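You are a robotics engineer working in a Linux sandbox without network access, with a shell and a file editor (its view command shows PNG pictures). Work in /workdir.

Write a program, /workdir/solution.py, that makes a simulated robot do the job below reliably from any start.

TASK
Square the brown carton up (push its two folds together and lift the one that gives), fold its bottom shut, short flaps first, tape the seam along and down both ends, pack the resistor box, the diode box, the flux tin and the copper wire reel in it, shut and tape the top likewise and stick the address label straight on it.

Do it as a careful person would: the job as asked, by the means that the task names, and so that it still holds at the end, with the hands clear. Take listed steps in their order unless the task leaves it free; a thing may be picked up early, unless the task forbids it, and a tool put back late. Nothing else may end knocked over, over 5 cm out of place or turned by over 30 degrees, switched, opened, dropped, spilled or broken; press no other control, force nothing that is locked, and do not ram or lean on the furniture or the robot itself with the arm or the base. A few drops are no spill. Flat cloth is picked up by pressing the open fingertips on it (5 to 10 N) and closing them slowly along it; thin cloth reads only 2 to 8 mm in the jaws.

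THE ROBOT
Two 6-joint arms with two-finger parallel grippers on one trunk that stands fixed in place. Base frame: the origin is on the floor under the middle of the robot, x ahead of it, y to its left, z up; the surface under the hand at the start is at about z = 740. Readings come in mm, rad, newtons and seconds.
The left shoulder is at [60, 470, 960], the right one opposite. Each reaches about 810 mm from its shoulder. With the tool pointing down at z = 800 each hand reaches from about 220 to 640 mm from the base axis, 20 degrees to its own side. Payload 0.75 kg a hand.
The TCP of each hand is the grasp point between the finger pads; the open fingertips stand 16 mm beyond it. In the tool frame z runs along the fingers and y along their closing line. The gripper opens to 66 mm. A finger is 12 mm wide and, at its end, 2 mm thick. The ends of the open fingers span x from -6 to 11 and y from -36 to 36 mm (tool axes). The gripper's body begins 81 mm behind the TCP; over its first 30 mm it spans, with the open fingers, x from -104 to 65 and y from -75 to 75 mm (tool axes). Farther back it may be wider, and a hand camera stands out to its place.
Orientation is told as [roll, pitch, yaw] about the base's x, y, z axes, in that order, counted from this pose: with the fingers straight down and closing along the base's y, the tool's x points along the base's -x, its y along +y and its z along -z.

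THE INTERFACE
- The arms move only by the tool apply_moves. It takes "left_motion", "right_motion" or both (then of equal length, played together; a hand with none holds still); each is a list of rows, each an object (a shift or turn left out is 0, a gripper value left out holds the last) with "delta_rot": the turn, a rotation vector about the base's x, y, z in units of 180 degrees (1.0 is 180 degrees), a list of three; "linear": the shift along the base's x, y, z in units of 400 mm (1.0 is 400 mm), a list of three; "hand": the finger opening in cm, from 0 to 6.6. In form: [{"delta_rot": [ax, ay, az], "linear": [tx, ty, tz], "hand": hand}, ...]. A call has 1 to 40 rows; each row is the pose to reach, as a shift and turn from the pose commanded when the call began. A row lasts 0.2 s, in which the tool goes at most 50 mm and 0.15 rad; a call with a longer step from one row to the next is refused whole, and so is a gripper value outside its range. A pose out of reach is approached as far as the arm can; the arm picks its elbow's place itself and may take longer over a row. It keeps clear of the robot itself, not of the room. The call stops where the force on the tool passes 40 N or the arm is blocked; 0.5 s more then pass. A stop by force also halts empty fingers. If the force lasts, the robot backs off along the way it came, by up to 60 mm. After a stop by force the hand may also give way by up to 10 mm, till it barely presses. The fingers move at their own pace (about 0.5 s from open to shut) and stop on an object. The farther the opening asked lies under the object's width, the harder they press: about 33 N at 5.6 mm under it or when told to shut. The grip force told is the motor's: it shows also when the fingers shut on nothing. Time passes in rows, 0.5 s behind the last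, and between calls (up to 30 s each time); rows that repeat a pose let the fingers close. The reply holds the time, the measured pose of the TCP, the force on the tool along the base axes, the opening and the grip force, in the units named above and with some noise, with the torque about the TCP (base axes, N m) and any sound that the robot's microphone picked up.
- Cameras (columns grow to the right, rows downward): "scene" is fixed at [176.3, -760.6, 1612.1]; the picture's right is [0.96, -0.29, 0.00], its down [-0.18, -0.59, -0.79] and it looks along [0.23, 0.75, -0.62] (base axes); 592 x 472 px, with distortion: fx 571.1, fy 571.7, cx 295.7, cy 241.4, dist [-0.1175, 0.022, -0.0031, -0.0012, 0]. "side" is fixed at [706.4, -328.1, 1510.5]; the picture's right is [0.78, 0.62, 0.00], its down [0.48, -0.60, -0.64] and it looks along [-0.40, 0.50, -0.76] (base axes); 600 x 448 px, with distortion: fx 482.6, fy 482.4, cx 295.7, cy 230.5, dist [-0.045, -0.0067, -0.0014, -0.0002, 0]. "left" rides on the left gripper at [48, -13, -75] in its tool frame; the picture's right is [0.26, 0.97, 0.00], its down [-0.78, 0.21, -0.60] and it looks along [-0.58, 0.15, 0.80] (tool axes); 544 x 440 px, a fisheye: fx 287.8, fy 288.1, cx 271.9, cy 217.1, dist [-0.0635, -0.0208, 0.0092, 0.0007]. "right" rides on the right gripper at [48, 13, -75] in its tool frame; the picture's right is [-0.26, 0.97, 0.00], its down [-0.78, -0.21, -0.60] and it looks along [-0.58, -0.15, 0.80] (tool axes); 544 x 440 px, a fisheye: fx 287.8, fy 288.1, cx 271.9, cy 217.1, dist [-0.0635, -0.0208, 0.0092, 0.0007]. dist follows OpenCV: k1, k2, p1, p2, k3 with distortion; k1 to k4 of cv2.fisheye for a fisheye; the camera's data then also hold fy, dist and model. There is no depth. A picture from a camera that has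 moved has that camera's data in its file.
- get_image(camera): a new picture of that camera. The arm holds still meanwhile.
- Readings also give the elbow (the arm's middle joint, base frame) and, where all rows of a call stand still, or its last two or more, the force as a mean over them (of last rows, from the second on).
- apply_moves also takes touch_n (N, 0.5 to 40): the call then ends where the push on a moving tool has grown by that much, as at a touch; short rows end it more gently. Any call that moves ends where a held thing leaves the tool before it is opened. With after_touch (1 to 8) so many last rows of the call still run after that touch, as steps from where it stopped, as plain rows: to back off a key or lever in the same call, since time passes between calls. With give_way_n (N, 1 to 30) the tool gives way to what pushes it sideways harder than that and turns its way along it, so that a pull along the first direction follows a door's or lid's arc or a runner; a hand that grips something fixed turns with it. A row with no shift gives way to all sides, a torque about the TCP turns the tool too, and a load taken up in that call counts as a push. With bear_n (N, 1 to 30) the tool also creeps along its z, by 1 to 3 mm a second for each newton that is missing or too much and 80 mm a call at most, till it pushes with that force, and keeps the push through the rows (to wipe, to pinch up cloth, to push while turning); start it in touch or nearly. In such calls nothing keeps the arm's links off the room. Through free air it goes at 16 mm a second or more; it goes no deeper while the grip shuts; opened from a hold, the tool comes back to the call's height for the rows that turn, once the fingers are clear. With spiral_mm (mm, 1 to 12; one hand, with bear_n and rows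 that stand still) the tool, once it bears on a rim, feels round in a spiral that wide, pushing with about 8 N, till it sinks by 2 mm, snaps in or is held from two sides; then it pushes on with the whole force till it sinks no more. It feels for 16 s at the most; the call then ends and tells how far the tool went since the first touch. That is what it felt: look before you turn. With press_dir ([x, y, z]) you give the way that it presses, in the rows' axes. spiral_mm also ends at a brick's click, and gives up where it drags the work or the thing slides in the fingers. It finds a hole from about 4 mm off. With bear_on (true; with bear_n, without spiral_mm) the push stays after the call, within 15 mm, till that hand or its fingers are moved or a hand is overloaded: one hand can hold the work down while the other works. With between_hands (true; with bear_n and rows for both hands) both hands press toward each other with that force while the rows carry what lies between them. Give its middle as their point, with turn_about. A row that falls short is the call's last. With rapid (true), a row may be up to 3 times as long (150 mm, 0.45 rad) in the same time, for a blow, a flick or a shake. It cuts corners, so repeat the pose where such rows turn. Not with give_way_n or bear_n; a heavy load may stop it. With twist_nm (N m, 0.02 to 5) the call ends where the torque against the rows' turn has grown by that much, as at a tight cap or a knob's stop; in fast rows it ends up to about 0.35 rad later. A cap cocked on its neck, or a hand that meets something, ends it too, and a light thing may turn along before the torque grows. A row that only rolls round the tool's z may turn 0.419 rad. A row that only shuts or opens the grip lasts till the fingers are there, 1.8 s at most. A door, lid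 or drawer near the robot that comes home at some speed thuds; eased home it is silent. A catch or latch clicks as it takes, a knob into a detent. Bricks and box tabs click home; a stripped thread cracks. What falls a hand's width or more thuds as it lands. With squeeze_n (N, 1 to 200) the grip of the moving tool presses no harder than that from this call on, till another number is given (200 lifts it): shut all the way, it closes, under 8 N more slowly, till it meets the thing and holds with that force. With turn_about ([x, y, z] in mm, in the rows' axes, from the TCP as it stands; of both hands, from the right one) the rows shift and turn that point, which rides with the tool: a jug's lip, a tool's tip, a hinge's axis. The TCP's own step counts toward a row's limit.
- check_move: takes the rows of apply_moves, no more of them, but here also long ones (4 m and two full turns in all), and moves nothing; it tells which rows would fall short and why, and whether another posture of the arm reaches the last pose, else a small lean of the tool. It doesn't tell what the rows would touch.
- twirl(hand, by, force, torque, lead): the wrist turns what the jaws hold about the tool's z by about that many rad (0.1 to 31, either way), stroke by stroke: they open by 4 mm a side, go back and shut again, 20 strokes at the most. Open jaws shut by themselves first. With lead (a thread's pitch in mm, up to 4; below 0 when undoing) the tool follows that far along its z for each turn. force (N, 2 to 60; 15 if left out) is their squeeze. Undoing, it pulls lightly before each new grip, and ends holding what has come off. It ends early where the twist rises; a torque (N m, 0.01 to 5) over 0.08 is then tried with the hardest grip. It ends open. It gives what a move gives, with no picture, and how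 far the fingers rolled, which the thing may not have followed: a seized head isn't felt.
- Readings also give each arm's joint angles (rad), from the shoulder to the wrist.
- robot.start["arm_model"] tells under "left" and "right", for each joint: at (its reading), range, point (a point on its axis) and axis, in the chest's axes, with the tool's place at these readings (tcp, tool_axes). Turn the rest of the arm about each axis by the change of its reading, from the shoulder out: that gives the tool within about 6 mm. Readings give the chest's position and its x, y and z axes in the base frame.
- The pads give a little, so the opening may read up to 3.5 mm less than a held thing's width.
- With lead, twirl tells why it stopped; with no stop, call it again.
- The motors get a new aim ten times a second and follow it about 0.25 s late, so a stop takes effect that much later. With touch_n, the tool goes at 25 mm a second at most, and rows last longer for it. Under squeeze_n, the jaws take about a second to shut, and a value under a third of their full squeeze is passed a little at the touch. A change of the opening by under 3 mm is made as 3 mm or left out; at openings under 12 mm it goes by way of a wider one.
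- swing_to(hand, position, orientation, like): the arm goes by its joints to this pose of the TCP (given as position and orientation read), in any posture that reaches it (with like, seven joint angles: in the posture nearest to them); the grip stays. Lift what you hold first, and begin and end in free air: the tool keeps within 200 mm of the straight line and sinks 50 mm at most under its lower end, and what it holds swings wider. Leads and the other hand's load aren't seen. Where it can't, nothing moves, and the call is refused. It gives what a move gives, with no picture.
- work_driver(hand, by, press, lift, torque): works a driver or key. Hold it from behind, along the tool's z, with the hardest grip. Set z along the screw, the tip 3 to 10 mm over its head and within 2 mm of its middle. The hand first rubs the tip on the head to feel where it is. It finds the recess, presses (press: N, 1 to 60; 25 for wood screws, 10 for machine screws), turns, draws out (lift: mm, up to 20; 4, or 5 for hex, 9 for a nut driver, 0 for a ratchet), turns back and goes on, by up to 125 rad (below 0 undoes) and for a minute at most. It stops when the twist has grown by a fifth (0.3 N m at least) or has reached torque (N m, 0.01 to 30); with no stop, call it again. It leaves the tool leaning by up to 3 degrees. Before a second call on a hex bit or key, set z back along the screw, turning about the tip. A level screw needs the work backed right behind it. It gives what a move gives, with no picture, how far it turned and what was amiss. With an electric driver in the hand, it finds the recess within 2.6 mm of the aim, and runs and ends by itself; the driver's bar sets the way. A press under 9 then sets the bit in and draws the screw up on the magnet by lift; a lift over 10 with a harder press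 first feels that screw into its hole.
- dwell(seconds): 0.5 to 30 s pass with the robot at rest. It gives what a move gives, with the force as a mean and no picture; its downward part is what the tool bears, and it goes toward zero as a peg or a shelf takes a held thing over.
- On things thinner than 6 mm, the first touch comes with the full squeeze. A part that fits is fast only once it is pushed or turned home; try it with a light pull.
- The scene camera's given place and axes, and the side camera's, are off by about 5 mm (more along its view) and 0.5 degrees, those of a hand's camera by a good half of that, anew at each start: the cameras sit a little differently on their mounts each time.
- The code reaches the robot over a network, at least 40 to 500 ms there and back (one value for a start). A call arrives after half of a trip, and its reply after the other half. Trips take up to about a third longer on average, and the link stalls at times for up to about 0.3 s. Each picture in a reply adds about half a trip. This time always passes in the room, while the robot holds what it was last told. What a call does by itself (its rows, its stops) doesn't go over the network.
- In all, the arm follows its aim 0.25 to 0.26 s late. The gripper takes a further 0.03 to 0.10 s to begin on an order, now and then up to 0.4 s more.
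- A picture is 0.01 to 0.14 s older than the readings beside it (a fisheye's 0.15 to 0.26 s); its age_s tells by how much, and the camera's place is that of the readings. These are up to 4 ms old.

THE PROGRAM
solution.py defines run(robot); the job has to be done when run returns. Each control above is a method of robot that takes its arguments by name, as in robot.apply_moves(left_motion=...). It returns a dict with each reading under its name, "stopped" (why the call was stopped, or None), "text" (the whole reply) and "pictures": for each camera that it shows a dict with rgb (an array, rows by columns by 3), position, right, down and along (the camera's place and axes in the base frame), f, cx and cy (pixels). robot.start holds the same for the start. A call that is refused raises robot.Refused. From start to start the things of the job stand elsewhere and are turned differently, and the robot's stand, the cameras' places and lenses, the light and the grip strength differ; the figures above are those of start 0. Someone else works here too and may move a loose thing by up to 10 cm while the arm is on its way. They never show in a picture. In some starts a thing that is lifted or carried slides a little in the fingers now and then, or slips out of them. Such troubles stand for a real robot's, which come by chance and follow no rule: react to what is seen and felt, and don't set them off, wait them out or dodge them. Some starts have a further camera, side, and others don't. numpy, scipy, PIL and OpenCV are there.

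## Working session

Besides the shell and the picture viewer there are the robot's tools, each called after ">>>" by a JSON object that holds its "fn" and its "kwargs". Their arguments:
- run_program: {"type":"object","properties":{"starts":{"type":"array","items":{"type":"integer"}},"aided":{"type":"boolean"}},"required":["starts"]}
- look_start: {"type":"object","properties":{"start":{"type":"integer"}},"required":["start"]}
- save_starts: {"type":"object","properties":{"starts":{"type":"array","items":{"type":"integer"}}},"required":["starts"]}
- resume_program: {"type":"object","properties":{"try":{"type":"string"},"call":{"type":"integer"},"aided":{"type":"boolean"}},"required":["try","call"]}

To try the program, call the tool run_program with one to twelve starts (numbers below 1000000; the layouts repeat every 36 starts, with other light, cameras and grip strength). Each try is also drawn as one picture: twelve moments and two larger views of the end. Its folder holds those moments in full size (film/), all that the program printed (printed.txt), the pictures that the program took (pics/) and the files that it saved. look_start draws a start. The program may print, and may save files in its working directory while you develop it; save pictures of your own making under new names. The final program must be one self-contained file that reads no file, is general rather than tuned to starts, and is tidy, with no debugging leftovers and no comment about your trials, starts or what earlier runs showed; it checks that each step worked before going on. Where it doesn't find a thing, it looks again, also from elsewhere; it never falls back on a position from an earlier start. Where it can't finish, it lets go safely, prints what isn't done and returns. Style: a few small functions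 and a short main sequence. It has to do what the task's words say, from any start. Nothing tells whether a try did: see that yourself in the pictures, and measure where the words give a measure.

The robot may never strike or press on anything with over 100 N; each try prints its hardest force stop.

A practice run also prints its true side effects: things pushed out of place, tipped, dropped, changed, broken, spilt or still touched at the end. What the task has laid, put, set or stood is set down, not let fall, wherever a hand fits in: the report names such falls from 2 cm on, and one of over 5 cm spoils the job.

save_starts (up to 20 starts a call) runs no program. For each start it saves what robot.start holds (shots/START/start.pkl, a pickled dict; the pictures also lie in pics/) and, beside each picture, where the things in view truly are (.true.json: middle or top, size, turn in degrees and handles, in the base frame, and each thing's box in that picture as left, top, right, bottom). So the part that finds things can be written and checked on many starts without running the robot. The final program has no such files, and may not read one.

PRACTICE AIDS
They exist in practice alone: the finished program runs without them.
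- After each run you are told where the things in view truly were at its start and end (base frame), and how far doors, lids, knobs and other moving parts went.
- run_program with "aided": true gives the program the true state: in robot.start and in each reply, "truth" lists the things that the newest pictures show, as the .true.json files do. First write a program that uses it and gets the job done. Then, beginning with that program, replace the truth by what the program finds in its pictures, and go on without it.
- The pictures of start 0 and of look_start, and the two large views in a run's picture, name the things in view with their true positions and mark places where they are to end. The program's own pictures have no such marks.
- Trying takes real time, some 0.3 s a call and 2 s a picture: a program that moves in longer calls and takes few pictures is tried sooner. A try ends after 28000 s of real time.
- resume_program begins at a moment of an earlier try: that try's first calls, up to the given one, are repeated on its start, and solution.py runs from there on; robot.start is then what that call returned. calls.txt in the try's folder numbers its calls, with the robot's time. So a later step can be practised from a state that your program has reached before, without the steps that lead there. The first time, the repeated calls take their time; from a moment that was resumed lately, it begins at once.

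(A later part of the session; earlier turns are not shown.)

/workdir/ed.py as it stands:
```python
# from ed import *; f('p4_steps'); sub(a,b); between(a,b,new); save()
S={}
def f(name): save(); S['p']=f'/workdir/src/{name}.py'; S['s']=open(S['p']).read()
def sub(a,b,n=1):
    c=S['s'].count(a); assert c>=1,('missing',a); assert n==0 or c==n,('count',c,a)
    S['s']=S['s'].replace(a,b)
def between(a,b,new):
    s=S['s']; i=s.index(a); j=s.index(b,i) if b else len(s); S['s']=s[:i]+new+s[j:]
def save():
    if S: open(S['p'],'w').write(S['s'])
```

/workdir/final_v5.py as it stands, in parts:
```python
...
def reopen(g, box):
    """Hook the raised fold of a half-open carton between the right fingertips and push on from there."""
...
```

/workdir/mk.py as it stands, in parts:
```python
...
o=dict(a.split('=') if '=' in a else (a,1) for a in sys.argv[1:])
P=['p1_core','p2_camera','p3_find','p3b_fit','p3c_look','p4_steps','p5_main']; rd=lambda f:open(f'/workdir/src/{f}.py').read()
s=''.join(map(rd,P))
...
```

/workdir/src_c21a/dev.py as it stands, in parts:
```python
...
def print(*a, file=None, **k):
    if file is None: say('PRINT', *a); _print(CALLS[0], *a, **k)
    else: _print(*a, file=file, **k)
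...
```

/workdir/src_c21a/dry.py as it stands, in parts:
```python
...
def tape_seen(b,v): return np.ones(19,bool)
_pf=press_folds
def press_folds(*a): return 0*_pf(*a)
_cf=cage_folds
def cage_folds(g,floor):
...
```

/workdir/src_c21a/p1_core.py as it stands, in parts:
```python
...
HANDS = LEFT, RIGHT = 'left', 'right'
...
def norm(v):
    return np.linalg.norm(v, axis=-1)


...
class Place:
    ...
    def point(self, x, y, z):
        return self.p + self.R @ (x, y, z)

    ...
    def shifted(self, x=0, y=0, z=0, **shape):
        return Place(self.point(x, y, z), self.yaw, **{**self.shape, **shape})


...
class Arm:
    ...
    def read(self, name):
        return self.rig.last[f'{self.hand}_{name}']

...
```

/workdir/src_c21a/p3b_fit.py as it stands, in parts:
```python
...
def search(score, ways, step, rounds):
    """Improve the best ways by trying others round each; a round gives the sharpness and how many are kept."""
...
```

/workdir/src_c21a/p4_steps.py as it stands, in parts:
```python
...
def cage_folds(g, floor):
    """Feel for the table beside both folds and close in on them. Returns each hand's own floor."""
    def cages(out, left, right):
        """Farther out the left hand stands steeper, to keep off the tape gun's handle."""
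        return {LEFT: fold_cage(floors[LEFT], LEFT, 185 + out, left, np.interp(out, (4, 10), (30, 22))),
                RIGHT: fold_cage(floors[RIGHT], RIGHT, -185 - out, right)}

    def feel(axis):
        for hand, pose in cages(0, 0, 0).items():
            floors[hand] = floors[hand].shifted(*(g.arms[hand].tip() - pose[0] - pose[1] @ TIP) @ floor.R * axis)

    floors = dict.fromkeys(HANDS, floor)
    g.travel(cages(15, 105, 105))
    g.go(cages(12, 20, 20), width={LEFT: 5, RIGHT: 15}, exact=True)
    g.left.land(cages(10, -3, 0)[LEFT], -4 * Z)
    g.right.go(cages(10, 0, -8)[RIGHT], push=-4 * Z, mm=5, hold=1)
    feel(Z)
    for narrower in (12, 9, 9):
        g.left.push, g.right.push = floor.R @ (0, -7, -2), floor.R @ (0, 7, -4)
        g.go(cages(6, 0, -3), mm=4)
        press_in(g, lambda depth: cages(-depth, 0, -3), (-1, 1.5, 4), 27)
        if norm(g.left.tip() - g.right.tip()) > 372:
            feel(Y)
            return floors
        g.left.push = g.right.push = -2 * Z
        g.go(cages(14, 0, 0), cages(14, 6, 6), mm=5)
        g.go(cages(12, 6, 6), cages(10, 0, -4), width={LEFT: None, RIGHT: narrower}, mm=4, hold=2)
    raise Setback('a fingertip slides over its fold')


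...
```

View /workdir/v/a.png

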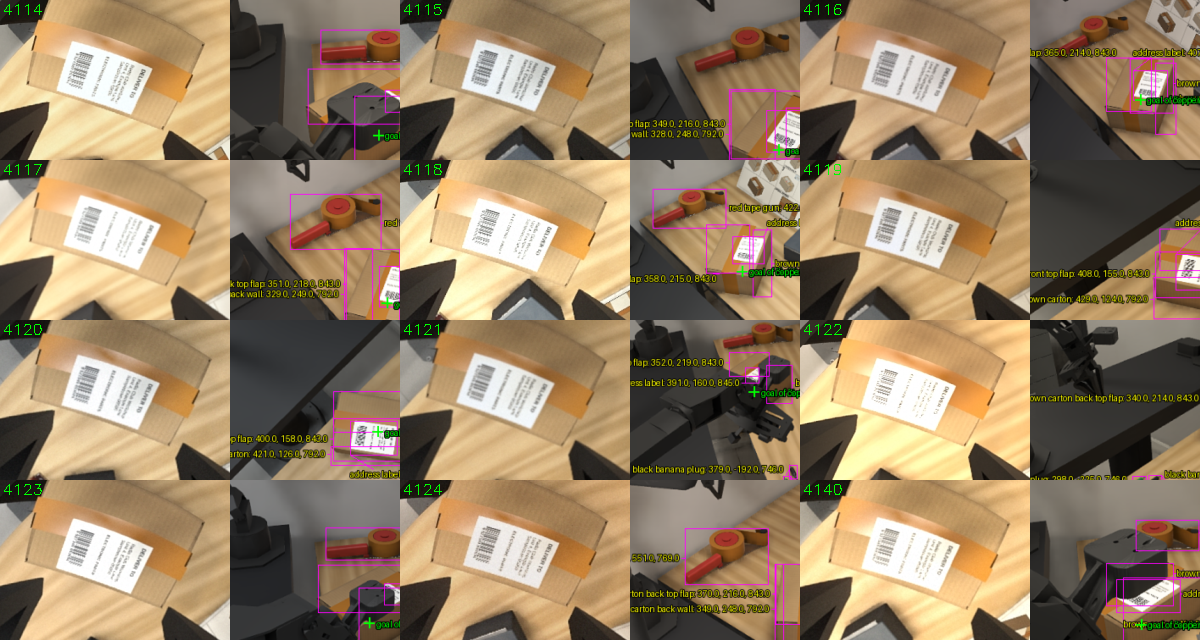

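```bash
cd /workdir
for r in 11? 12? 13? 14?; do grep -H "square the" runs/${r}_start*/printed.txt 2>/dev/null | grep -v 4104 | cut -c6-110; done | sort | uniq -c; echo; for r in $(ls runs | cut -d_ -f1 | sort -u | tail -40); do n=$(ls -d runs/${r}_start* | wc -l); [ $n -gt 5 ] && echo -n "$r:$n "; done
```

```text
      1 110_start1008/printed.txt:274 square the carton up: stopped in row 4 (left hand): the force on the tool p
      1 117_start2008/printed.txt:185 square the carton up: stopped in row 5 (left hand): the force on the tool p
      1 118_start2019/printed.txt:202 square the carton up: stopped in row 5 (left hand): the force on the tool p
      1 118_start2019/printed.txt:221 square the carton up: stopped in row 5 (left hand): the force on the tool p
      1 118_start2019/printed.txt:270 square the carton up: stopped in row 2 (left hand): the force on the tool p
      1 118_start2019/printed.txt:282 Not done: square the carton up stage 2
      1 119_start2019/printed.txt:199 square the carton up: a fingertip slides over its fold
      1 119_start3007/printed.txt:201 square the carton up: a fingertip slides over its fold
      1 122_start4005/printed.txt:square the carton up: a fingertip slides over its fold
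      1 122_start4005/printed.txt:square the carton up: stopped in row 3 (left hand): the force on the tool passe
      1 122_start4006/printed.txt:square the carton up: a finger has slipped off its fold
      1 125_start4050/printed.txt:square the carton up: stopped in row 7 (right hand): the force on the tool pass
      1 125_start4053/printed.txt:square the carton up: stopped in row 2 (right hand): the force on the tool pass
      1 126_start4064/printed.txt:square the carton up: stopped in row 2 (right hand): the force on the tool pass
      3 141_start4118/printed.txt:square the carton up: a fingertip slides over its fold
      2 141_start4120/printed.txt:square the carton up: a finger has slipped off its fold

107:12 108:12 109:12 117:12 118:10 119:12 121:12 122:12 125:12 126:12 127:6 131:12 141:12 
```

```bash
cd /workdir; python3 mk.py stop=3
```

```text
(no output)
```

>>> {"fn": "run_program", "kwargs": {"starts": [4118,4120], "aided": true}}

```text
start 4118: the program ran to its end; ended at 543 s after 307 calls; force stops 0; side effects: none; picture: runs/142_start4118/film.png
truly, at the start (base frame, mm): resistor box middle [314.0, 34.0, 755.0], turned -155.0 degrees; brown carton inside top [334.0, 362.0, 818.0], turned -82.0 degrees; diode box middle [443.0, 73.0, 754.0], turned -96.0 degrees; flux tin middle [428.0, -26.0, 753.0], turned 62.0 degrees; copper wire reel middle [306.0, -54.0, 756.0], turned 167.0 degrees; address label middle [555.0, 65.0, 815.0], turned -79.0 degrees; brown carton left wall middle [373.0, 403.0, 748.0], turned to 2.0 degrees (shut 90.0, open 0.0); brown carton left bottom flap middle [289.0, 391.0, 748.0], turned to 0.0 degrees (shut 90.0, open 0.0); brown carton front bottom flap middle [290.0, 355.0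, 742.0], turned to 0.0 degrees (shut 90.0, open 0.0); brown carton left top flap middle [457.0, 415.0, 748.0], turned to 0.0 degrees (shut 90.0, open 0.0); wiring chart middle [687.0, -340.0, 894.0], turned -90.0 degrees; brown carton front top flap middle [466.0, 380.0, 742.0], turned to 0.0 degrees (shut 90.0, open 0.0); red tape gun middle [424.0, 594.0, 769.0], turned -4.0 degrees; brown carton back wall middle [399.0, 219.0, 751.0], turned to 178.0 degrees (shut 90.0, open 0.0); brown carton back bottom flap middle [311.0, 207.0, 751.0], turned to 0.0 degrees (shut 90.0, open 0.0); brown carton back top flap middle [487.0, 232.0, 751.0], turned to 0.0 degrees (shut 90.0, open 0.0)
truly, at the end (base frame, mm): brown carton middle [374.0, 233.0, 742.0], turned -104.0 degrees; resistor box middle [590.0, 195.0, 755.0], turned -91.0 degrees; diode box middle [505.0, -64.0, 754.0], turned -31.0 degrees; flux tin middle [428.0, -26.0, 753.0], turned 62.0 degrees; copper wire reel middle [306.0, -54.0, 756.0], turned 167.0 degrees; address label middle [555.0, 65.0, 815.0], turned -79.0 degrees; brown carton back bottom flap middle [284.0, 236.0, 894.0], turned to 0.0 degrees (shut 90.0, open 0.0); brown carton back wall middle [370.0, 214.0, 894.0], turned to 97.5 degrees (shut 90.0, open 0.0); brown carton right bottom flap middle [263.0, 136.0, 818.0], turned to 0.0 degrees (shut 90.0, open 0.0); brown carton right wall middle [345.0, 115.0, 818.0], turned to 82.5 degrees (shut 90.0, open 0.0); brown carton back top flap middle [456.0, 193.0, 894.0], turned to 0.0 degrees (shut 90.0, open 0.0); brown carton left bottom flap middle [317.0, 353.0, 818.0], turned to 0.0 degrees (shut 90.0, open 0.0); brown carton right top flap middle [428.0, 95.0, 818.0], turned to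 0.0 degrees (shut 90.0, open 0.0); brown carton left wall middle [399.0, 332.0, 818.0], turned to 82.5 degrees (shut 90.0, open 0.0); brown carton left top flap middle [481.0, 312.0, 818.0], turned to 0.0 degrees (shut 90.0, open 0.0); brown carton front bottom flap middle [288.0, 254.0, 742.0], turned to 0.1 degrees (shut 90.0, open 0.0)
truly, parts that move: brown carton left wall turns from 90 (shut) to 0 (open) degrees: 2 at the start, 2 to 135 on the way, 82.5 at the end; brown carton left bottom flap turns from 90 (shut) to 0 (open) degrees: 0 at the start, 0 to 0 on the way, 0 at the end; brown carton front bottom flap turns from 90 (shut) to 0 (open) degrees: 0 at the start, 0 to 0.1 on the way, 0.1 at the end; brown carton left top flap turns from 90 (shut) to 0 (open) degrees: 0 at the start, 0 to 0 on the way, 0 at the end; brown carton front top flap turns from 90 (shut) to 0 (open) degrees: 0 at the start, 0 to 0.3 on the way, 0.3 at the end; brown carton back wall turns from 90 (shut) to 0 (open) degrees: 178 at the start, 45 to 178 on the way, 97.5 at the end; brown carton back bottom flap turns from 90 (shut) to 0 (open) degrees: 0 at the start, 0 to 0 on the way, 0 at the end; brown carton back top flap turns from 90 (shut) to 0 (open) degrees: 0 at the start, 0 to 0 on the way, 0 at the end
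196 square the carton up: a fingertip slides over its fold
240 square the carton up: a finger has slipped off its fold

start 4120: the program ran to its end; ended at 407 s after 215 calls; force stops 0; side effects: none; picture: runs/142_start4120/film.png
truly, at the start (base frame, mm): resistor box middle [337.0, 94.0, 755.0], turned -112.0 degrees; brown carton inside top [427.0, 410.0, 818.0], turned -100.0 degrees; diode box middle [450.0, 80.0, 754.0], turned 122.0 degrees; flux tin middle [446.0, -62.0, 753.0], turned 159.0 degrees; copper wire reel middle [327.0, -61.0, 756.0], turned -68.0 degrees; address label middle [561.0, -16.0, 815.0], turned -116.0 degrees; brown carton left bottom flap middle [393.0, 451.0, 748.0], turned to 0.0 degrees (shut 90.0, open 0.0); brown carton front bottom flap middle [383.0, 417.0, 742.0], turned to 0.0 degrees (shut 90.0, open 0.0); brown carton left wall middle [477.0, 436.0, 748.0], turned to 2.0 degrees (shut 90.0, open 0.0); brown carton back bottom flap middle [357.0, 270.0, 751.0], turned to 0.0 degrees (shut 90.0, open 0.0); red tape gun middle [445.0, 603.0, 769.0], turned -1.0 degrees; brown carton right bottom flap middle [355.0, 235.0, 744.0], turned to -0.0 degrees (shut 90.0, open 0.0); brown carton back wall middle [445.0, 254.0, 751.0], turned to 178.0 degrees (shut 90.0, open 0.0); brown carton left top flap middle [561.0, 422.0, 748.0], turned to 0.0 degrees (shut 90.0, open 0.0); brown carton front top flap middle [558.0, 386.0, 742.0], turned to 0.0 degrees (shut 90.0, open 0.0); brown carton right wall middle [438.0, 219.0, 744.0], turned to 2.0 degrees (shut 90.0, open 0.0)
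truly, at the end (base frame, mm): brown carton middle [371.0, 239.0, 742.0], turned -103.0 degrees; resistor box middle [373.0, -10.0, 755.0], turned -30.0 degrees; diode box middle [458.0, 4.0, 754.0], turned 150.0 degrees; flux tin middle [446.0, -62.0, 753.0], turned 159.0 degrees; copper wire reel middle [327.0, -61.0, 756.0], turned -68.0 degrees; address label middle [561.0, -16.0, 815.0], turned -116.0 degrees; brown carton back bottom flap middle [281.0, 241.0, 894.0], turned to 0.0 degrees (shut 90.0, open 0.0); brown carton back wall middle [367.0, 222.0, 894.0], turned to 97.1 degrees (shut 90.0, open 0.0); brown carton right bottom flap middle [262.0, 140.0, 818.0], turned to -0.0 degrees (shut 90.0, open 0.0); brown carton right wall middle [345.0, 121.0, 818.0], turned to 82.9 degrees (shut 90.0, open 0.0); brown carton back top flap middle [454.0, 202.0, 894.0], turned to 0.0 degrees (shut 90.0, open 0.0); brown carton left bottom flap middle [311.0, 358.0, 818.0], turned to 0.0 degrees (shut 90.0, open 0.0); brown carton right top flap middle [427.0, 103.0, 818.0], turned to -0.0 degrees (shut 90.0, open 0.0); brown carton left wall middle [394.0, 340.0, 818.0], turned to 82.9 degrees (shut 90.0, open 0.0); brown carton left top flap middle [477.0, 321.0, 818.0], turned to 0.0 degrees (shut 90.0, open 0.0); brown carton front bottom flap middle [285.0, 259.0, 742.0], turned to 0.1 degrees (shut 90.0, open 0.0)
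truly, parts that move: brown carton left bottom flap turns from 90 (shut) to 0 (open) degrees: 0 at the start, 0 to 0 on the way, 0 at the end; brown carton front bottom flap turns from 90 (shut) to 0 (open) degrees: 0 at the start, 0 to 0.2 on the way, 0.1 at the end; brown carton left wall turns from 90 (shut) to 0 (open) degrees: 2 at the start, 2 to 135 on the way, 82.9 at the end; brown carton back bottom flap turns from 90 (shut) to 0 (open) degrees: 0 at the start, 0 to 0 on the way, 0 at the end; brown carton right bottom flap turns from 90 (shut) to 0 (open) degrees: -0 at the start, -0 to -0 on the way, -0 at the end; brown carton back wall turns from 90 (shut) to 0 (open) degrees: 178 at the start, 45 to 178 on the way, 97.1 at the end; brown carton left top flap turns from 90 (shut) to 0 (open) degrees: 0 at the start, 0 to 0 on the way, 0 at the end; brown carton front top flap turns from 90 (shut) to 0 (open) degrees: 0 at the start, 0 to 0.2 on the way, 0.2 at the end
```

```bash
cd /workdir; for s in 4118 4120; do echo == $s; grep -h "square_up" runs/142_start$s/dev.txt | grep "cage_folds\|press_folds\|GOT" | cut -c1-170 | sed 's/square_up\///; s/cage_folds/cf/; s/press_folds/pf/; s/press_in/pi/; s/  *\. / /' | awk '!/w66/' | head -64; grep PRINT runs/142_start$s/dev.txt; done
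```

```text
== 4118
168 lay_ready/find_carton carton TRUE 373,288,746 y-4 llying s2 c0 n0 f0 r0 l0 t1 GOT 367,287,745 y-3 llying s2 c0 n0 f0 r0 l0 q99,98 0.8s
171 cf t325 l 382,489,764 e0,0,-1 F2,1,3 w4 r 357,79,764 e0,3,1 F-3,-4,2 w15  
172 cf t326 r 358,86,767 e-1,-4,-2 F-2,-4,2 w15  
173 cf t327 r 356,82,763 e1,0,2 F6,6,-4 w15  
174 cf t328 l 381,487,751 e1,0,-1 F0,1,3 w4  
175 cf t329 l 381,486,746 e1,0,0 F-2,1,2 w4  
176 cf t330 l 381,486,742 e1,1,0 F-1,0,2 w4  
177 cf t331 l 382,486,740 e0,0,-1 F-2,2,11 w4  
178 cf t333 r 355,83,743 e3,1,-7 F-9,-16,18 w16  
179 cf t334 l 382,477,744 e0,5,-4 F-7,1,13 w4 r 355,91,744 e3,-3,-3 F-3,-9,7 w16  
180 cf/pi t335 l 385,474,749 e-3,3,-9 F-10,0,21 w4 r 355,98,744 e3,-4,-3 F-4,-12,6 w16  
181 cf/pi t336 l 385,473,749 e-4,1,-9 F-6,6,22 w4 r 354,100,744 e4,-4,-3 F-5,-11,6 w16  
182 cf/pi t337 l 386,470,749 e-4,2,-9 F-1,5,20 w4 r 355,103,744 e3,-5,-3 F-5,-11,6 w16  
183 cf t339 l 384,488,748 e-2,3,-1 F6,-1,0 w4 r 355,77,744 e2,3,5 F4,7,-4 w15  
184 cf t341 l 385,488,746 e-2,-2,-6 F-2,4,26 w3 r 359,83,743 e-1,1,-3 F-7,-12,9 w13  
185 cf t342 l 385,480,747 e-3,2,-7 F-4,6,15 w4 r 356,92,743 e2,-4,-3 F-4,-11,6 w12  
186 cf/pi t343 l 387,476,748 e-5,1,-8 F-6,3,21 w4 r 354,99,743 e4,-5,-2 F-3,-10,5 w12  
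187 cf/pi t344 l 387,475,748 e-6,-1,-9 F-3,8,21 w4 r 354,101,743 e4,-5,-2 F-4,-9,3 w12  
188 cf/pi t346 l 388,473,749 e-6,0,-9 F2,8,19 w4 r 353,104,743 e5,-5,-3 F-4,-9,5 w12  
189 cf t347 l 384,488,748 e-2,2,-1 F5,-2,1 w4 r 356,77,745 e1,3,5 F4,7,-4 w12  
190 cf t349 l 385,489,747 e-2,-2,-6 F-3,2,24 w3 r 359,82,742 e-1,2,-3 F-6,-11,10 w9  
191 cf t350 l 385,480,747 e-3,2,-7 F-4,5,16 w4 r 354,91,742 e3,-3,-2 F-3,-7,2 w9  
192 cf/pi t352 l 386,475,748 e-4,2,-8 F-7,3,19 w4 r 352,98,742 e6,-5,-2 F-4,-9,4 w9  
193 cf/pi t353 l 387,475,748 e-5,0,-9 F-1,7,18 w4 r 352,100,742 e6,-5,-1 F-5,-8,4 w9  
194 cf/pi t354 l 387,473,748 e-5,-1,-9 F4,8,19 w4 r 352,103,742 e6,-5,-2 F-4,-9,4 w9  
195 cf t356 l 384,488,748 e-1,2,-1 F4,-1,0 w4 r 355,78,745 e2,2,5 F4,7,-4 w9  
196 cf t358 l 385,488,747 e-2,-2,-6 F-5,4,23 w4 r 359,82,742 e-2,2,-3 F-6,-9,8 w9  
208 find_carton carton TRUE 372,325,746 y-3 llying s2 c0 n0 f0 r0 l0 t1 GOT 366,328,745 y-3 llying s2 c0 n0 f0 r0 l0 q102,101 0.9s
223 lay_ready/find_carton carton TRUE 379,284,746 y-2 llying s2 c0 n0 f0 r0 l0 t1 GOT 374,287,745 y-3 llying s2 c0 n0 f0 r0 l0 q103,97 0.9s
224 cf t409 l 387,491,848 e1,0,-1 F1,0,3 w65  
226 cf t414 l 386,488,764 e1,1,-1 F1,1,1 w6 r 368,81,768 e-2,1,-3 F1,-1,1 w15  
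227 cf t414 l 387,489,761 e0,0,1 F-4,-2,2 w6 r 365,82,762 e1,0,3 F-4,-6,3 w15  
228 cf t415 r 366,83,764 e0,-1,1 F-1,-1,-2 w15  
229 cf t417 l 389,487,751 e-2,-1,0 F0,1,2 w6  
230 cf t418 l 389,487,746 e-2,-1,0 F0,0,4 w6  
231 cf t418 l 388,487,742 e-2,-1,0 F0,0,2 w6  
232 cf t419 l 389,488,740 e-2,-1,-1 F-7,1,14 w5  
233 cf t421 r 365,84,743 e1,-1,-7 F-9,-17,17 w16  
234 cf t422 l 388,478,745 e-2,4,-5 F-7,1,17 w6 r 365,91,744 e2,-3,-3 F-4,-11,6 w16  
235 cf/pi t424 l 392,475,749 e-5,2,-9 F-9,1,24 w6 r 364,98,744 e3,-5,-3 F-6,-10,4 w16  
236 cf/pi t425 l 392,475,749 e-5,0,-9 F-5,6,24 w6 r 364,101,743 e3,-5,-3 F-4,-11,6 w16  
237 cf/pi t426 l 393,474,749 e-6,-2,-9 F1,8,22 w6 r 363,103,744 e4,-5,-3 F-6,-12,7 w16  
238 pop/pf t427 l 393,474,749 e-6,-1,-9 F-6,1,21 w6 r 364,109,772 e4,-6,-4 F0,-2,-3 w15  
239 pop/pf t428 l 392,473,749 e-6,0,-9 F-1,8,22 w6 r 358,116,777 e9,-13,-9 F0,0,-3 w15  
240 pop/pf t430 l 393,466,750 e-6,7,-10 F1,7,22 w6 r 356,124,783 e11,-20,-15 F2,4,-3 w15  
252 find_carton carton TRUE 381,299,746 y-3 llying s2 c0 n0 f0 r0 l0 t1 GOT 376,301,746 y-3 llying s2 c0 n0 f0 r0 l0 q67 6.4s
267 lay_ready/find_carton carton TRUE 367,284,746 y-2 llying s2 c0 n0 f0 r0 l0 t1 GOT 361,282,745 y-2 llying s2 c0 n0 f0 r0 l0 q97,103 0.9s
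270 cf t489 l 370,484,762 e1,0,0 F1,0,2 w6 r 358,76,765 e-1,1,0 F-1,-2,2 w16  
271 cf t490 r 357,77,764 e0,0,1 F-4,-6,2 w16  
272 cf t491 l 369,481,751 e2,1,0 F1,1,3 w6  
273 cf t492 l 369,481,747 e2,1,-1 F0,0,3 w6  
274 cf t492 l 369,481,743 e2,1,-1 F-1,0,3 w6  
275 cf t493 l 368,481,740 e2,1,-1 F-6,2,13 w5  
276 cf t495 r 356,79,744 e1,0,-7 F-7,-15,15 w16  
277 cf t496 l 368,471,741 e3,7,-1 F-4,1,3 w6 r 355,87,744 e2,-4,-3 F-4,-12,6 w15  
278 cf/pi t498 l 369,471,741 e1,1,-1 F-4,7,4 w4 r 356,89,743 e1,-1,-3 F-8,-22,12 w14  
279 cf/pi t499 l 370,471,741 e1,-1,-1 F-2,15,7 w4 r 357,90,743 e1,0,-3 F-8,-24,11 w14  
280 pop/pf t500 l 371,471,741 e0,-1,-1 F0,7,1 w5 r 357,90,765 e0,0,3 F6,3,-2 w14  
281 pop/pf t501 l 370,469,741 e1,1,-1 F0,12,-1 w4 r 357,90,766 e1,0,2 F6,-4,-4 w14  
282 pop/pf t502 l 369,468,741 e1,2,-1 F0,16,-1 w2 r 357,91,766 e1,0,1 F4,-11,-1 w13  
283 pop/pf t503 l 368,467,741 e2,3,-2 F-1,26,-1 w1 r 357,92,767 e0,-1,1 F3,-20,0 w11  
284 pop/pf t505 l 368,464,741 e2,-1,-1 F3,16,2 w4 r 357,91,787 e1,-1,2 F0,-9,-1 w14  
285 pop/pf t506 l 369,453,742 e1,0,0 F4,9,-3 w4 r 358,94,820 e0,-4,-4 F0,-5,-2 w14  
286 pop/pf t508 l 366,424,742 e3,1,2 F4,5,-5 w5 r 358,93,853 e0,-2,-4 F-1,-5,-3 w15  
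196 PRINT square the carton up: a fingertip slides over its fold
240 PRINT square the carton up: a finger has slipped off its fold
== 4120
156 lay_ready/find_carton carton TRUE 363,323,746 y1 llying s2 c0 n0 f0 r0 l0 t1 GOT 368,323,745 y0 llying s2 c0 n0 f0 r0 l0 q89,52 0.8s
173 lay_ready/find_carton carton TRUE 361,285,746 y1 llying s2 c0 n0 f0 r0 l0 t1 GOT 365,285,745 y-0 llying s2 c0 n0 f0 r0 l0 q85,56 0.8s
176 cf t347 l 368,486,763 e1,1,-1 F1,1,2 w5 r 367,76,764 e0,4,1 F-4,-5,1 w15  
177 cf t348 r 369,83,766 e-1,-3,-1 F-5,-6,2 w15  
178 cf t349 r 366,78,763 e2,1,2 F6,8,-3 w15  
179 cf t350 r 367,80,766 e0,0,-1 F-4,-7,1 w15  
180 cf t352 l 367,484,750 e1,1,0 F0,1,1 w5  
181 cf t353 l 366,484,746 e2,1,0 F-2,0,2 w5  
182 cf t354 l 365,484,742 e3,1,0 F-3,-1,5 w5  
183 cf t355 l 365,484,742 e3,1,-3 F-7,-2,19 w4  
184 cf t357 r 368,82,747 e-1,0,-10 F-8,-16,19 w15  
185 cf t358 l 366,475,743 e2,6,0 F-4,1,2 w5 r 360,92,748 e7,-6,-4 F-2,-5,1 w14  
186 cf/pi t359 l 368,475,743 e0,0,-1 F-5,8,6 w4 r 362,94,747 e6,-3,-3 F-10,-22,10 w14  
187 cf/pi t361 l 368,475,743 e0,-2,-1 F-1,13,4 w3 r 363,95,747 e5,-1,-3 F-10,-24,12 w13  
188 pop/pf t362 l 369,475,744 e-1,-1,-2 F-2,6,1 w4 r 369,95,768 e-2,0,3 F1,-7,-4 w14  
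189 pop/pf t363 l 369,474,744 e0,0,-2 F-2,12,0 w3 r 370,96,770 e-2,-1,1 F0,-14,-2 w13  
190 pop/pf t365 l 368,474,744 e0,1,-2 F-3,18,-1 w3 r 370,96,772 e-3,-1,-1 F0,-20,-1 w12  
191 pop/pf t366 l 368,474,744 e1,1,-2 F1,27,-1 w2 r 372,98,774 e-4,-3,-3 F2,-25,1 w11  
192 pop/pf t367 l 368,470,743 e1,-2,-1 F4,18,4 w3 r 374,101,802 e-6,-5,-10 F5,-6,-1 w14  
193 pop/pf t369 l 367,457,743 e1,0,0 F4,8,-5 w4 r 371,97,822 e-3,-2,-3 F2,-7,-1 w14  
194 pop/pf t371 l 367,428,744 e2,1,1 F5,6,-6 w4 r 370,97,857 e-3,-2,-5 F0,-4,-1 w14  
195 pop/pf t372 l 366,397,747 e2,1,1 F4,4,-5 w5 r 368,96,877 e-1,-1,-3 F0,-2,-3 w15  
196 pop/pf t374 l 364,366,746 e4,1,1 F-4,2,1 w5 r 367,97,889 e1,-2,-2 F0,-2,-2 w15  
197 pop/pf t376 l 368,336,747 e0,1,-1 F-4,2,1 w5 r 367,97,892 e0,-2,-3 F2,1,-3 w15  
215 find_carton carton TRUE 369,230,818 y-13 llying s82 c0 n0 f0 r0 l0 t0 GOT 373,229,818 y-14 llying s83 c0 n0 f0 r0 l0 q86 1.2s
```

```bash
cd /workdir; cat > e36.py <<'EOF'
from ed import *
f('p4_steps')
sub("""    floors = dict.fromkeys(HANDS, floor)
""","""    over_roll = floor.point(0, 185, 0)[0] - (g.gun.p[0] - 58)
    floors = {LEFT: floor.shifted(-np.clip(over_roll, 0, 32)), RIGHT: floor}
""")
save()
EOF
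python3 e36.py; python3 mk.py resume='142_start4118:2' stop=3 x=x9 quit=1; awk '{print $1,$2,$4}' runs/141_start4120/calls.txt | sed -n 150,290p | grep -v dwell | awk '{printf "%s:%d%s ",$1,$2,($3=="get_image"?"i":"")}'
```

```text
resume 142_start4118 call 151
150:313 151:315 152:316 153:317 154:318 155:319 156:320 157:322 158:323 159:327 160:331 162:332i 164:334i 165:339 166:342 167:344 168:345 169:346 170:347 171:348 172:349 173:351 174:352 175:354 176:355 177:356 178:357 179:359 180:362 181:363 182:364 183:367 184:371 185:375 187:376i 189:377i 190:388 191:392 192:393 193:394 194:395 195:396 196:397 197:398 198:399 199:400 200:402 201:405 202:409 204:410i 206:411i 207:416 208:420 209:422 210:423 211:424 212:425 213:426 214:427 215:428 216:430 217:431 218:433 219:434 220:436 221:437 222:438 223:439 224:442 225:443 226:444 227:447 228:451 229:455 231:456i 233:458i 234:468 235:472 236:473 237:474 238:475 239:476 240:477 241:478 242:480 243:481 244:484 245:488 247:489i 249:491i 250:495 251:499 252:501 253:502 254:503 255:504 256:505 257:506 258:507 259:509 260:510 261:512 262:513 263:514 264:516 265:517 266:518 267:520 268:522 269:523 270:525 271:527 272:528 273:530 274:532 275:533 276:535 277:536 278:537 279:538 280:545 281:546 282:550 283:554 285:555i 287:556i 288:561 289:567 290:568 
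```

>>> {"fn": "resume_program", "kwargs": {"try": "142_start4118", "call": 168, "aided": true}}

```text
start 4118: the program ran to its end; ended at 386 s after 48 calls; force stops 0; side effects: none; picture: runs/143_start4118/film.png
truly, at the start (base frame, mm): resistor box middle [314.0, 34.0, 755.0], turned -155.0 degrees; brown carton inside top [334.0, 362.0, 818.0], turned -82.0 degrees; diode box middle [443.0, 73.0, 754.0], turned -96.0 degrees; flux tin middle [428.0, -26.0, 753.0], turned 62.0 degrees; copper wire reel middle [306.0, -54.0, 756.0], turned 167.0 degrees; address label middle [555.0, 65.0, 815.0], turned -79.0 degrees; brown carton left wall middle [373.0, 403.0, 748.0], turned to 2.0 degrees (shut 90.0, open 0.0); brown carton left bottom flap middle [289.0, 391.0, 748.0], turned to 0.0 degrees (shut 90.0, open 0.0); brown carton front bottom flap middle [290.0, 355.0, 742.0], turned to 0.0 degrees (shut 90.0, open 0.0); brown carton left top flap middle [457.0, 415.0, 748.0], turned to 0.0 degrees (shut 90.0, open 0.0); wiring chart middle [687.0, -340.0, 894.0], turned -90.0 degrees; brown carton front top flap middle [466.0, 380.0, 742.0], turned to 0.0 degrees (shut 90.0, open 0.0); red tape gun middle [424.0, 594.0, 769.0], turned -4.0 degrees; brown carton back wall middle [399.0, 219.0, 751.0], turned to 178.0 degrees (shut 90.0, open 0.0); brown carton back bottom flap middle [311.0, 207.0, 751.0], turned to 0.0 degrees (shut 90.0, open 0.0); brown carton back top flap middle [487.0, 232.0, 751.0], turned to 0.0 degrees (shut 90.0, open 0.0)
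truly, at the end (base frame, mm): brown carton middle [382.0, 247.0, 742.0], turned -105.0 degrees; resistor box middle [590.0, 195.0, 755.0], turned -91.0 degrees; diode box middle [505.0, -64.0, 754.0], turned -31.0 degrees; flux tin middle [428.0, -26.0, 753.0], turned 62.0 degrees; copper wire reel middle [306.0, -54.0, 756.0], turned 167.0 degrees; address label middle [555.0, 65.0, 815.0], turned -79.0 degrees; brown carton back bottom flap middle [291.0, 249.0, 894.0], turned to 0.0 degrees (shut 90.0, open 0.0); brown carton back wall middle [377.0, 226.0, 894.0], turned to 98.3 degrees (shut 90.0, open 0.0); brown carton right bottom flap middle [268.0, 151.0, 817.0], turned to 0.0 degrees (shut 90.0, open 0.0); brown carton right wall middle [350.0, 128.0, 818.0], turned to 81.7 degrees (shut 90.0, open 0.0); brown carton back top flap middle [462.0, 203.0, 894.0], turned to 0.0 degrees (shut 90.0, open 0.0); brown carton left bottom flap middle [327.0, 366.0, 818.0], turned to 0.0 degrees (shut 90.0, open 0.0); brown carton right top flap middle [432.0, 106.0, 817.0], turned to 0.0 degrees (shut 90.0, open 0.0); brown carton left wall middle [409.0, 344.0, 818.0], turned to 81.7 degrees (shut 90.0, open 0.0); brown carton left top flap middle [491.0, 322.0, 818.0], turned to 0.0 degrees (shut 90.0, open 0.0); brown carton front bottom flap middle [297.0, 270.0, 742.0], turned to 0.1 degrees (shut 90.0, open 0.0)
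truly, parts that move: brown carton left wall turns from 90 (shut) to 0 (open) degrees: 2 at the start, 2 to 135 on the way, 81.7 at the end; brown carton left bottom flap turns from 90 (shut) to 0 (open) degrees: 0 at the start, 0 to 0 on the way, 0 at the end; brown carton front bottom flap turns from 90 (shut) to 0 (open) degrees: 0 at the start, 0 to 0.1 on the way, 0.1 at the end; brown carton left top flap turns from 90 (shut) to 0 (open) degrees: 0 at the start, 0 to 0 on the way, 0 at the end; brown carton front top flap turns from 90 (shut) to 0 (open) degrees: 0 at the start, 0 to 0.4 on the way, 0.4 at the end; brown carton back wall turns from 90 (shut) to 0 (open) degrees: 178 at the start, 45 to 178 on the way, 98.3 at the end; brown carton back bottom flap turns from 90 (shut) to 0 (open) degrees: 0 at the start, 0 to 0 on the way, 0 at the end; brown carton back top flap turns from 90 (shut) to 0 (open) degrees: 0 at the start, 0 to 0 on the way, 0 at the end
```

```bash
cd /workdir; cat > sq.sh <<'EOF'
grep -h "square_up\|PRINT" runs/$1/dev.txt | grep "cage_folds\|press_folds\|GOT\|reopen\|PRINT" | cut -c1-170 | sed 's/square_up\///; s/cage_folds/cf/; s/press_folds/pf/; s/press_in/pi/; s/  *\. / /' | awk '!/w6[56]/' | head -${2:-40}
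EOF
sh sq.sh 143_start4118
```

```text
159 find_carton carton TRUE 373,288,746 y-4 llying s2 c0 n0 f0 r0 l0 t1 GOT 368,291,745 y-4 llying s2 c0 n0 f0 r0 l0 q101,100 0.9s
162 cf t332 l 360,493,764 e1,1,-2 F0,1,2 w4 r 357,84,763 e0,2,1 F-4,-6,2 w15  
163 cf t333 l 361,494,761 e-1,0,2 F-4,-2,3 w4 r 357,86,766 e0,0,-1 F1,2,-3 w15  
164 cf t334 l 362,493,751 e-2,-1,0 F0,0,2 w4  
165 cf t335 l 362,492,746 e-2,-1,0 F0,1,3 w4  
166 cf t336 l 362,492,742 e-2,-1,0 F0,0,2 w4  
167 cf t337 l 362,492,740 e-2,-1,-1 F-5,2,14 w4  
168 cf t338 r 357,88,744 e0,0,-7 F-8,-15,14 w16  
169 cf t339 l 359,484,741 e1,4,0 F-4,4,9 w5 r 355,97,744 e2,-5,-3 F-4,-8,3 w15  
170 cf/pi t341 l 358,482,741 e2,1,-1 F-6,6,10 w3 r 356,100,743 e1,-3,-3 F-7,-18,9 w14  
171 cf/pi t342 l 358,481,741 e1,-2,-1 F-2,11,9 w2 r 357,100,743 e1,0,-3 F-10,-25,10 w14  
172 pop/pf t344 l 358,481,741 e1,-1,-1 F-4,6,10 w3 r 359,100,767 e-1,0,1 F2,-2,-3 w14  
173 pop/pf t345 l 359,481,741 e1,-1,-1 F-4,13,11 w3 r 358,101,768 e-1,-1,0 F1,-10,-3 w14  
174 pop/pf t345 l 359,481,741 e1,0,-1 F0,19,9 w2 r 358,103,769 e-1,-3,-2 F2,-13,-2 w13  
175 pop/pf t346 l 358,480,742 e1,0,-2 F-1,26,7 w0 r 359,104,771 e-2,-4,-3 F-2,-24,0 w12  
176 pop/pf t348 l 359,476,742 e0,-2,-2 F4,16,6 w2 r 361,104,793 e-3,-4,-4 F0,-10,-2 w14  
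177 pop/pf t349 l 357,463,742 e1,-1,-1 F4,10,0 w3 r 359,103,819 e-1,-3,-3 F-1,-7,-2 w15  
178 pop/pf t351 l 354,435,742 e2,1,2 F4,5,-4 w4 r 359,102,852 e-1,-2,-4 F0,-5,-3 w15  
179 pop/pf t353 l 351,403,744 e3,1,2 F4,3,-6 w4 r 359,101,874 e-1,-1,-3 F0,-3,-2 w15  
180 pop/pf t354 l 348,371,744 e4,2,2 F-3,2,1 w4 r 358,101,887 e0,-2,-4 F0,-1,-2 w15  
181 pop/pf t356 l 349,342,744 e2,1,1 F-4,2,0 w4 r 358,102,889 e0,-2,-3 F0,-3,-3 w15  
199 find_carton carton TRUE 380,236,818 y-15 llying s81 c0 n0 f0 r0 l0 t0 GOT 374,237,818 y-15 llying s82 c0 n0 f0 r0 l0 q88 1.3s
```

```bash
cd /workdir; python3 mk.py resume='142_start4120:2' stop=3 x=x9 quit=3
```

```text
resume 142_start4120 call 140
```

>>> {"fn": "resume_program", "kwargs": {"try": "141_start4120", "call": 164, "aided": true}}

```text
start 4120: the program ran to its end; ended at 419 s after 55 calls; force stops 0; side effects: none; picture: runs/144_start4120/film.png
truly, at the start (base frame, mm): resistor box middle [337.0, 94.0, 755.0], turned -112.0 degrees; brown carton inside top [427.0, 410.0, 818.0], turned -100.0 degrees; diode box middle [450.0, 80.0, 754.0], turned 122.0 degrees; flux tin middle [446.0, -62.0, 753.0], turned 159.0 degrees; copper wire reel middle [327.0, -61.0, 756.0], turned -68.0 degrees; address label middle [561.0, -16.0, 815.0], turned -116.0 degrees; brown carton left bottom flap middle [393.0, 451.0, 748.0], turned to 0.0 degrees (shut 90.0, open 0.0); brown carton front bottom flap middle [383.0, 417.0, 742.0], turned to 0.0 degrees (shut 90.0, open 0.0); brown carton left wall middle [477.0, 436.0, 748.0], turned to 2.0 degrees (shut 90.0, open 0.0); brown carton back bottom flap middle [357.0, 270.0, 751.0], turned to 0.0 degrees (shut 90.0, open 0.0); red tape gun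 middle [445.0, 603.0, 769.0], turned -1.0 degrees; brown carton right bottom flap middle [355.0, 235.0, 744.0], turned to -0.0 degrees (shut 90.0, open 0.0); brown carton back wall middle [445.0, 254.0, 751.0], turned to 178.0 degrees (shut 90.0, open 0.0); brown carton left top flap middle [561.0, 422.0, 748.0], turned to 0.0 degrees (shut 90.0, open 0.0); brown carton front top flap middle [558.0, 386.0, 742.0], turned to 0.0 degrees (shut 90.0, open 0.0); brown carton right wall middle [438.0, 219.0, 744.0], turned to 2.0 degrees (shut 90.0, open 0.0)
truly, at the end (base frame, mm): brown carton middle [368.0, 242.0, 742.0], turned -92.0 degrees; resistor box middle [373.0, -13.0, 755.0], turned -30.0 degrees; diode box middle [456.0, 6.0, 754.0], turned 151.0 degrees; flux tin middle [446.0, -62.0, 753.0], turned 159.0 degrees; copper wire reel middle [327.0, -61.0, 756.0], turned -68.0 degrees; address label middle [561.0, -16.0, 815.0], turned -116.0 degrees; brown carton back bottom flap middle [279.0, 233.0, 895.0], turned to 0.0 degrees (shut 90.0, open 0.0); brown carton right bottom flap middle [279.0, 127.0, 818.0], turned to 0.1 degrees (shut 90.0, open 0.0); brown carton back wall middle [368.0, 230.0, 895.0], turned to 94.8 degrees (shut 90.0, open 0.0); brown carton right wall middle [364.0, 124.0, 818.0], turned to 85.2 degrees (shut 90.0, open 0.0); brown carton left bottom flap middle [287.0, 351.0, 819.0], turned to 0.0 degrees (shut 90.0, open 0.0); brown carton back top flap middle [457.0, 227.0, 895.0], turned to 0.0 degrees (shut 90.0, open 0.0); brown carton left wall middle [372.0, 348.0, 819.0], turned to 85.2 degrees (shut 90.0, open 0.0); brown carton right top flap middle [449.0, 121.0, 818.0], turned to 0.0 degrees (shut 90.0, open 0.0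); brown carton left top flap middle [457.0, 345.0, 819.0], turned to 0.0 degrees (shut 90.0, open 0.0); brown carton front bottom flap middle [280.0, 245.0, 742.0], turned to 0.1 degrees (shut 90.0, open 0.0)
truly, parts that move: brown carton left bottom flap turns from 90 (shut) to 0 (open) degrees: 0 at the start, 0 to 0 on the way, 0 at the end; brown carton front bottom flap turns from 90 (shut) to 0 (open) degrees: 0 at the start, 0 to 0.1 on the way, 0.1 at the end; brown carton left wall turns from 90 (shut) to 0 (open) degrees: 2 at the start, 2 to 135 on the way, 85.2 at the end; brown carton back bottom flap turns from 90 (shut) to 0 (open) degrees: 0 at the start, 0 to 0 on the way, 0 at the end; brown carton right bottom flap turns from 90 (shut) to 0 (open) degrees: -0 at the start, -0 to 0.1 on the way, 0.1 at the end; brown carton back wall turns from 90 (shut) to 0 (open) degrees: 178 at the start, 45 to 178 on the way, 94.8 at the end; brown carton left top flap turns from 90 (shut) to 0 (open) degrees: 0 at the start, 0 to 0 on the way, 0 at the end; brown carton front top flap turns from 90 (shut) to 0 (open) degrees: 0 at the start, 0 to 0.1 on the way, 0.1 at the end
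```

```bash
cd /workdir; sh sq.sh 144_start4120 60; python3 -c "
from PIL import Image
import glob,json
fs=sorted(glob.glob('runs/141_start4120/pics/*.png'),key=lambda f:int(f.split('/')[-1].split('_')[0]))
print([f.split('/')[-1][:-4] for f in fs][28:60])"
```

```text
148 find_carton carton TRUE 363,290,746 y1 llying s2 c0 n0 f0 r0 l0 t1 GOT 368,290,745 y-0 llying s2 c0 n0 f0 r0 l0 q84,37 0.9s
151 cf t351 l 371,490,763 e1,2,-1 F1,2,2 w5 r 369,81,764 e-1,2,1 F-5,-6,2 w15  
152 cf t352 l 373,492,762 e-1,-1,1 F-4,-2,2 w5 r 369,87,765 e-1,-3,-1 F0,0,2 w15  
153 cf t353 r 369,83,766 e0,1,-1 F5,7,-3 w15  
154 cf t355 l 376,492,751 e-3,-2,-1 F1,0,2 w5  
155 cf t356 l 375,492,748 e-3,-2,-1 F0,0,2 w5  
156 cf t356 l 375,491,744 e-3,-2,-1 F0,0,3 w5  
157 cf t357 l 375,492,742 e-2,-2,-3 F-5,2,17 w5  
158 cf t360 r 371,87,747 e-2,-1,-10 F-8,-14,16 w15  
159 cf t361 l 371,479,743 e1,6,-1 F-3,0,3 w5 r 363,100,752 e6,-9,-8 F-5,-6,2 w15  
160 cf/pi t362 l 371,476,743 e1,4,-1 F-5,3,8 w5 r 363,104,750 e6,-9,-6 F-5,-8,4 w15  
161 cf/pi t363 l 372,476,744 e0,2,-2 F-3,5,7 w5 r 363,107,750 e5,-9,-6 F-4,-9,5 w15  
162 cf/pi t365 l 372,475,743 e0,-1,-2 F0,10,7 w4 r 364,108,750 e5,-8,-6 F-7,-15,7 w15  
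163 cf t367 l 370,493,745 e2,0,3 F3,2,-4 w5 r 368,80,749 e0,2,3 F5,7,-4 w15  
164 cf t368 l 371,490,742 e1,-1,0 F0,2,8 w5 r 371,87,746 e-2,-1,-3 F-6,-10,7 w12  
165 cf t370 l 369,478,743 e3,7,-1 F-4,0,3 w5 r 363,96,747 e5,-6,-3 F-5,-11,5 w11  
166 cf/pi t371 l 370,478,743 e2,2,-1 F-7,6,6 w4 r 365,98,746 e4,-3,-2 F-8,-20,8 w11  
167 cf/pi t372 l 371,478,743 e1,-1,-1 F-2,11,4 w4 r 365,98,746 e4,-1,-2 F-10,-25,11 w10  
168 pop/pf t374 l 372,478,743 e0,-1,-1 F-4,6,6 w4 r 367,98,767 e2,0,3 F-1,-8,-3 w11  
169 pop/pf t375 l 372,478,743 e0,-1,-1 F0,15,6 w4 r 367,100,770 e1,-2,1 F3,-8,-3 w10  
170 pop/pf t376 l 372,477,743 e0,0,-1 F-1,20,4 w3 r 368,101,772 e1,-2,-1 F2,-17,-2 w9  
171 pop/pf t377 l 371,477,744 e1,0,-2 F-3,26,3 w2 r 369,101,773 e0,-3,-2 F1,-24,2 w9  
172 pop/pf t379 l 372,473,743 e0,-2,-1 F3,17,2 w3 r 370,103,799 e-1,-5,-7 F-1,-13,-1 w10  
173 pop/pf t380 l 371,459,743 e1,0,0 F4,10,-4 w4 r 370,103,826 e-1,-4,-7 F0,-8,-1 w11  
174 pop/pf t382 l 370,431,745 e2,1,1 F4,6,-6 w4 r 368,101,857 e0,-3,-5 F0,-4,-2 w11  
175 pop/pf t384 l 370,400,746 e1,1,2 F6,4,-5 w5 r 367,101,878 e2,-3,-4 F0,-3,-2 w11  
176 pop/pf t385 l 368,367,747 e3,2,0 F-4,1,2 w5 r 367,100,890 e2,-2,-3 F1,-3,-3 w11  
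177 pop/pf t387 l 371,339,747 e0,1,0 F-2,2,1 w5 r 367,100,893 e2,-2,-4 F0,-2,-3 w11  
195 find_carton carton TRUE 368,236,818 y-2 llying s85 c0 n0 f0 r0 l0 t0 GOT 372,234,818 y-3 llying s86 c0 n0 f0 r0 l0 q88 1.3s
['107_left', '109_right', '114_left', '135_left', '137_right', '142_left', '159_left', '161_right', '176_left', '179_right', '194_left', '196_right', '222_left', '224_right', '240_left', '242_right', '269_left', '271_right', '286_left', '288_right', '327_left', '329_right', '343_right', '346_right', '357_right', '360_right', '372_left', '375_left', '384_left', '387_left', '407_left', '409_right']
```

```bash
cd /workdir; cat > t52.py <<'EOF'
import glob,re,numpy as np
rows=[]
for f in sorted(glob.glob('runs/1[0-4]*_start*/dev.txt')):
    L=open(f).read().split('\n')
    for i,l in enumerate(L[:-1]):
        if 'cage_folds' in l and 'pop/press_folds' in L[i+1]:
            m=re.search(r'l (\S+) e(\S+) F(\S+) w(\S+) r (\S+) e(\S+) F(\S+) w(\d+)',l)
            if not m: continue
            a,b=[np.array(m.group(k).split(','),float) for k in (1,5)]
            F=np.array(m.group(7).split(','),float)
            ok=not any('PRINT square' in x for x in L[i:i+14])
            rows.append((round(np.linalg.norm(a-b)),f.split('/')[1][:3]+'_'+f.split('/')[1][9:],round(np.linalg.norm(F)),ok))
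rows.sort()
print(len(rows)); print(rows[:14]); print(np.percentile([r[0] for r in rows],[5,25,50,75,95])); print([r for r in rows if not r[3]])
print(np.percentile([r[2] for r in rows],[0,5,25,50,75,95]), sorted(rows,key=lambda r:r[2])[:8])
EOF
python3 t52.py
```

```text
85
[(372, '142_4118', 15, False), (376, '118_2018', 31, True), (376, '127_4005', 28, True), (377, '108_29', 27, True), (377, '121_3017', 32, True), (378, '107_33', 31, True), (378, '117_2002', 26, True), (378, '117_2003', 26, True), (378, '117_2007', 32, True), (378, '117_2009', 27, True), (378, '118_2013', 28, True), (378, '118_2021', 26, True), (378, '121_3010', 32, True), (378, '121_3011', 33, True)]
[377.2 379.  380.  381.  384.6]
[(372, '142_4118', 15, False), (385, '134_4104', 33, False)]
[15.  26.  28.  31.  33.  37.8] [(372, '142_4118', 15, False), (380, '108_48', 23, True), (379, '117_2010', 25, True), (378, '117_2002', 26, True), (378, '117_2003', 26, True), (378, '118_2021', 26, True), (379, '108_53', 26, True), (381, '117_2000', 26, True)]
```

```bash
cd /workdir; cat > t53.py <<'EOF'
import glob,re,numpy as np
out=[]
for f in sorted(glob.glob('runs/1[0-4]*_start*/dev.txt')):
    L=open(f).read().split('\n')
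    for i,l in enumerate(L[:-8]):
        m=re.search(r'cage_folds t\d+ r (\S+) e(\S+) F(\S+) w1[456]',l)
        if m and float(m.group(1).split(',')[2])<755:
            r0=np.array(m.group(1).split(','),float); e0=m.group(2)
            seq=[]
            for x in L[i+1:i+20]:
                k=re.search(r'cage_folds.* r (\S+) e(\S+) F(\S+) w(\d+)',x)
                if not k: break
                seq.append((np.array(k.group(1).split(','),float)-r0,int(k.group(4))))
            if seq: out.append((f.split('/')[1][:3]+'_'+f.split('/')[1][9:],int(r0[2]),len(seq),int(seq[0][0][1]),int(seq[0][0][2]),int(seq[min(1,len(seq)-1)][0][2])))
print(len(out))
print('retry',[o for o in out if o[2]>4 or (o[2]>2 and int(o[0][:3])<133)])
ok=np.array([o[1:] for o in out if o[2]<=2 or (o[2]<=4 and int(o[0][:3])>=133)]); print(len(ok),np.percentile(ok,[5,50,95],axis=0))
EOF
python3 t53.py
```

```text
42
retry [('119_2019', 748, 9, 19, 0, 0), ('119_2019', 748, 4, 18, 2, 0), ('119_3007', 746, 9, 20, 1, 0), ('121_2019', 748, 4, 19, 3, 1), ('121_3009', 747, 4, 19, 3, 2), ('121_3011', 749, 4, 21, 3, 0), ('127_4053', 748, 4, 19, 2, -1), ('142_4118', 743, 18, 8, 1, 1), ('144_4120', 747, 9, 13, 5, 3)]
33 [[ 7.410e+02  1.000e+00  8.000e+00 -1.000e+00 -1.000e+00]
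 [ 7.440e+02  1.000e+00  1.100e+01 -1.000e+00 -1.000e+00]
 [ 7.464e+02  3.000e+00  1.500e+01  1.000e+00  4.000e-01]]
```

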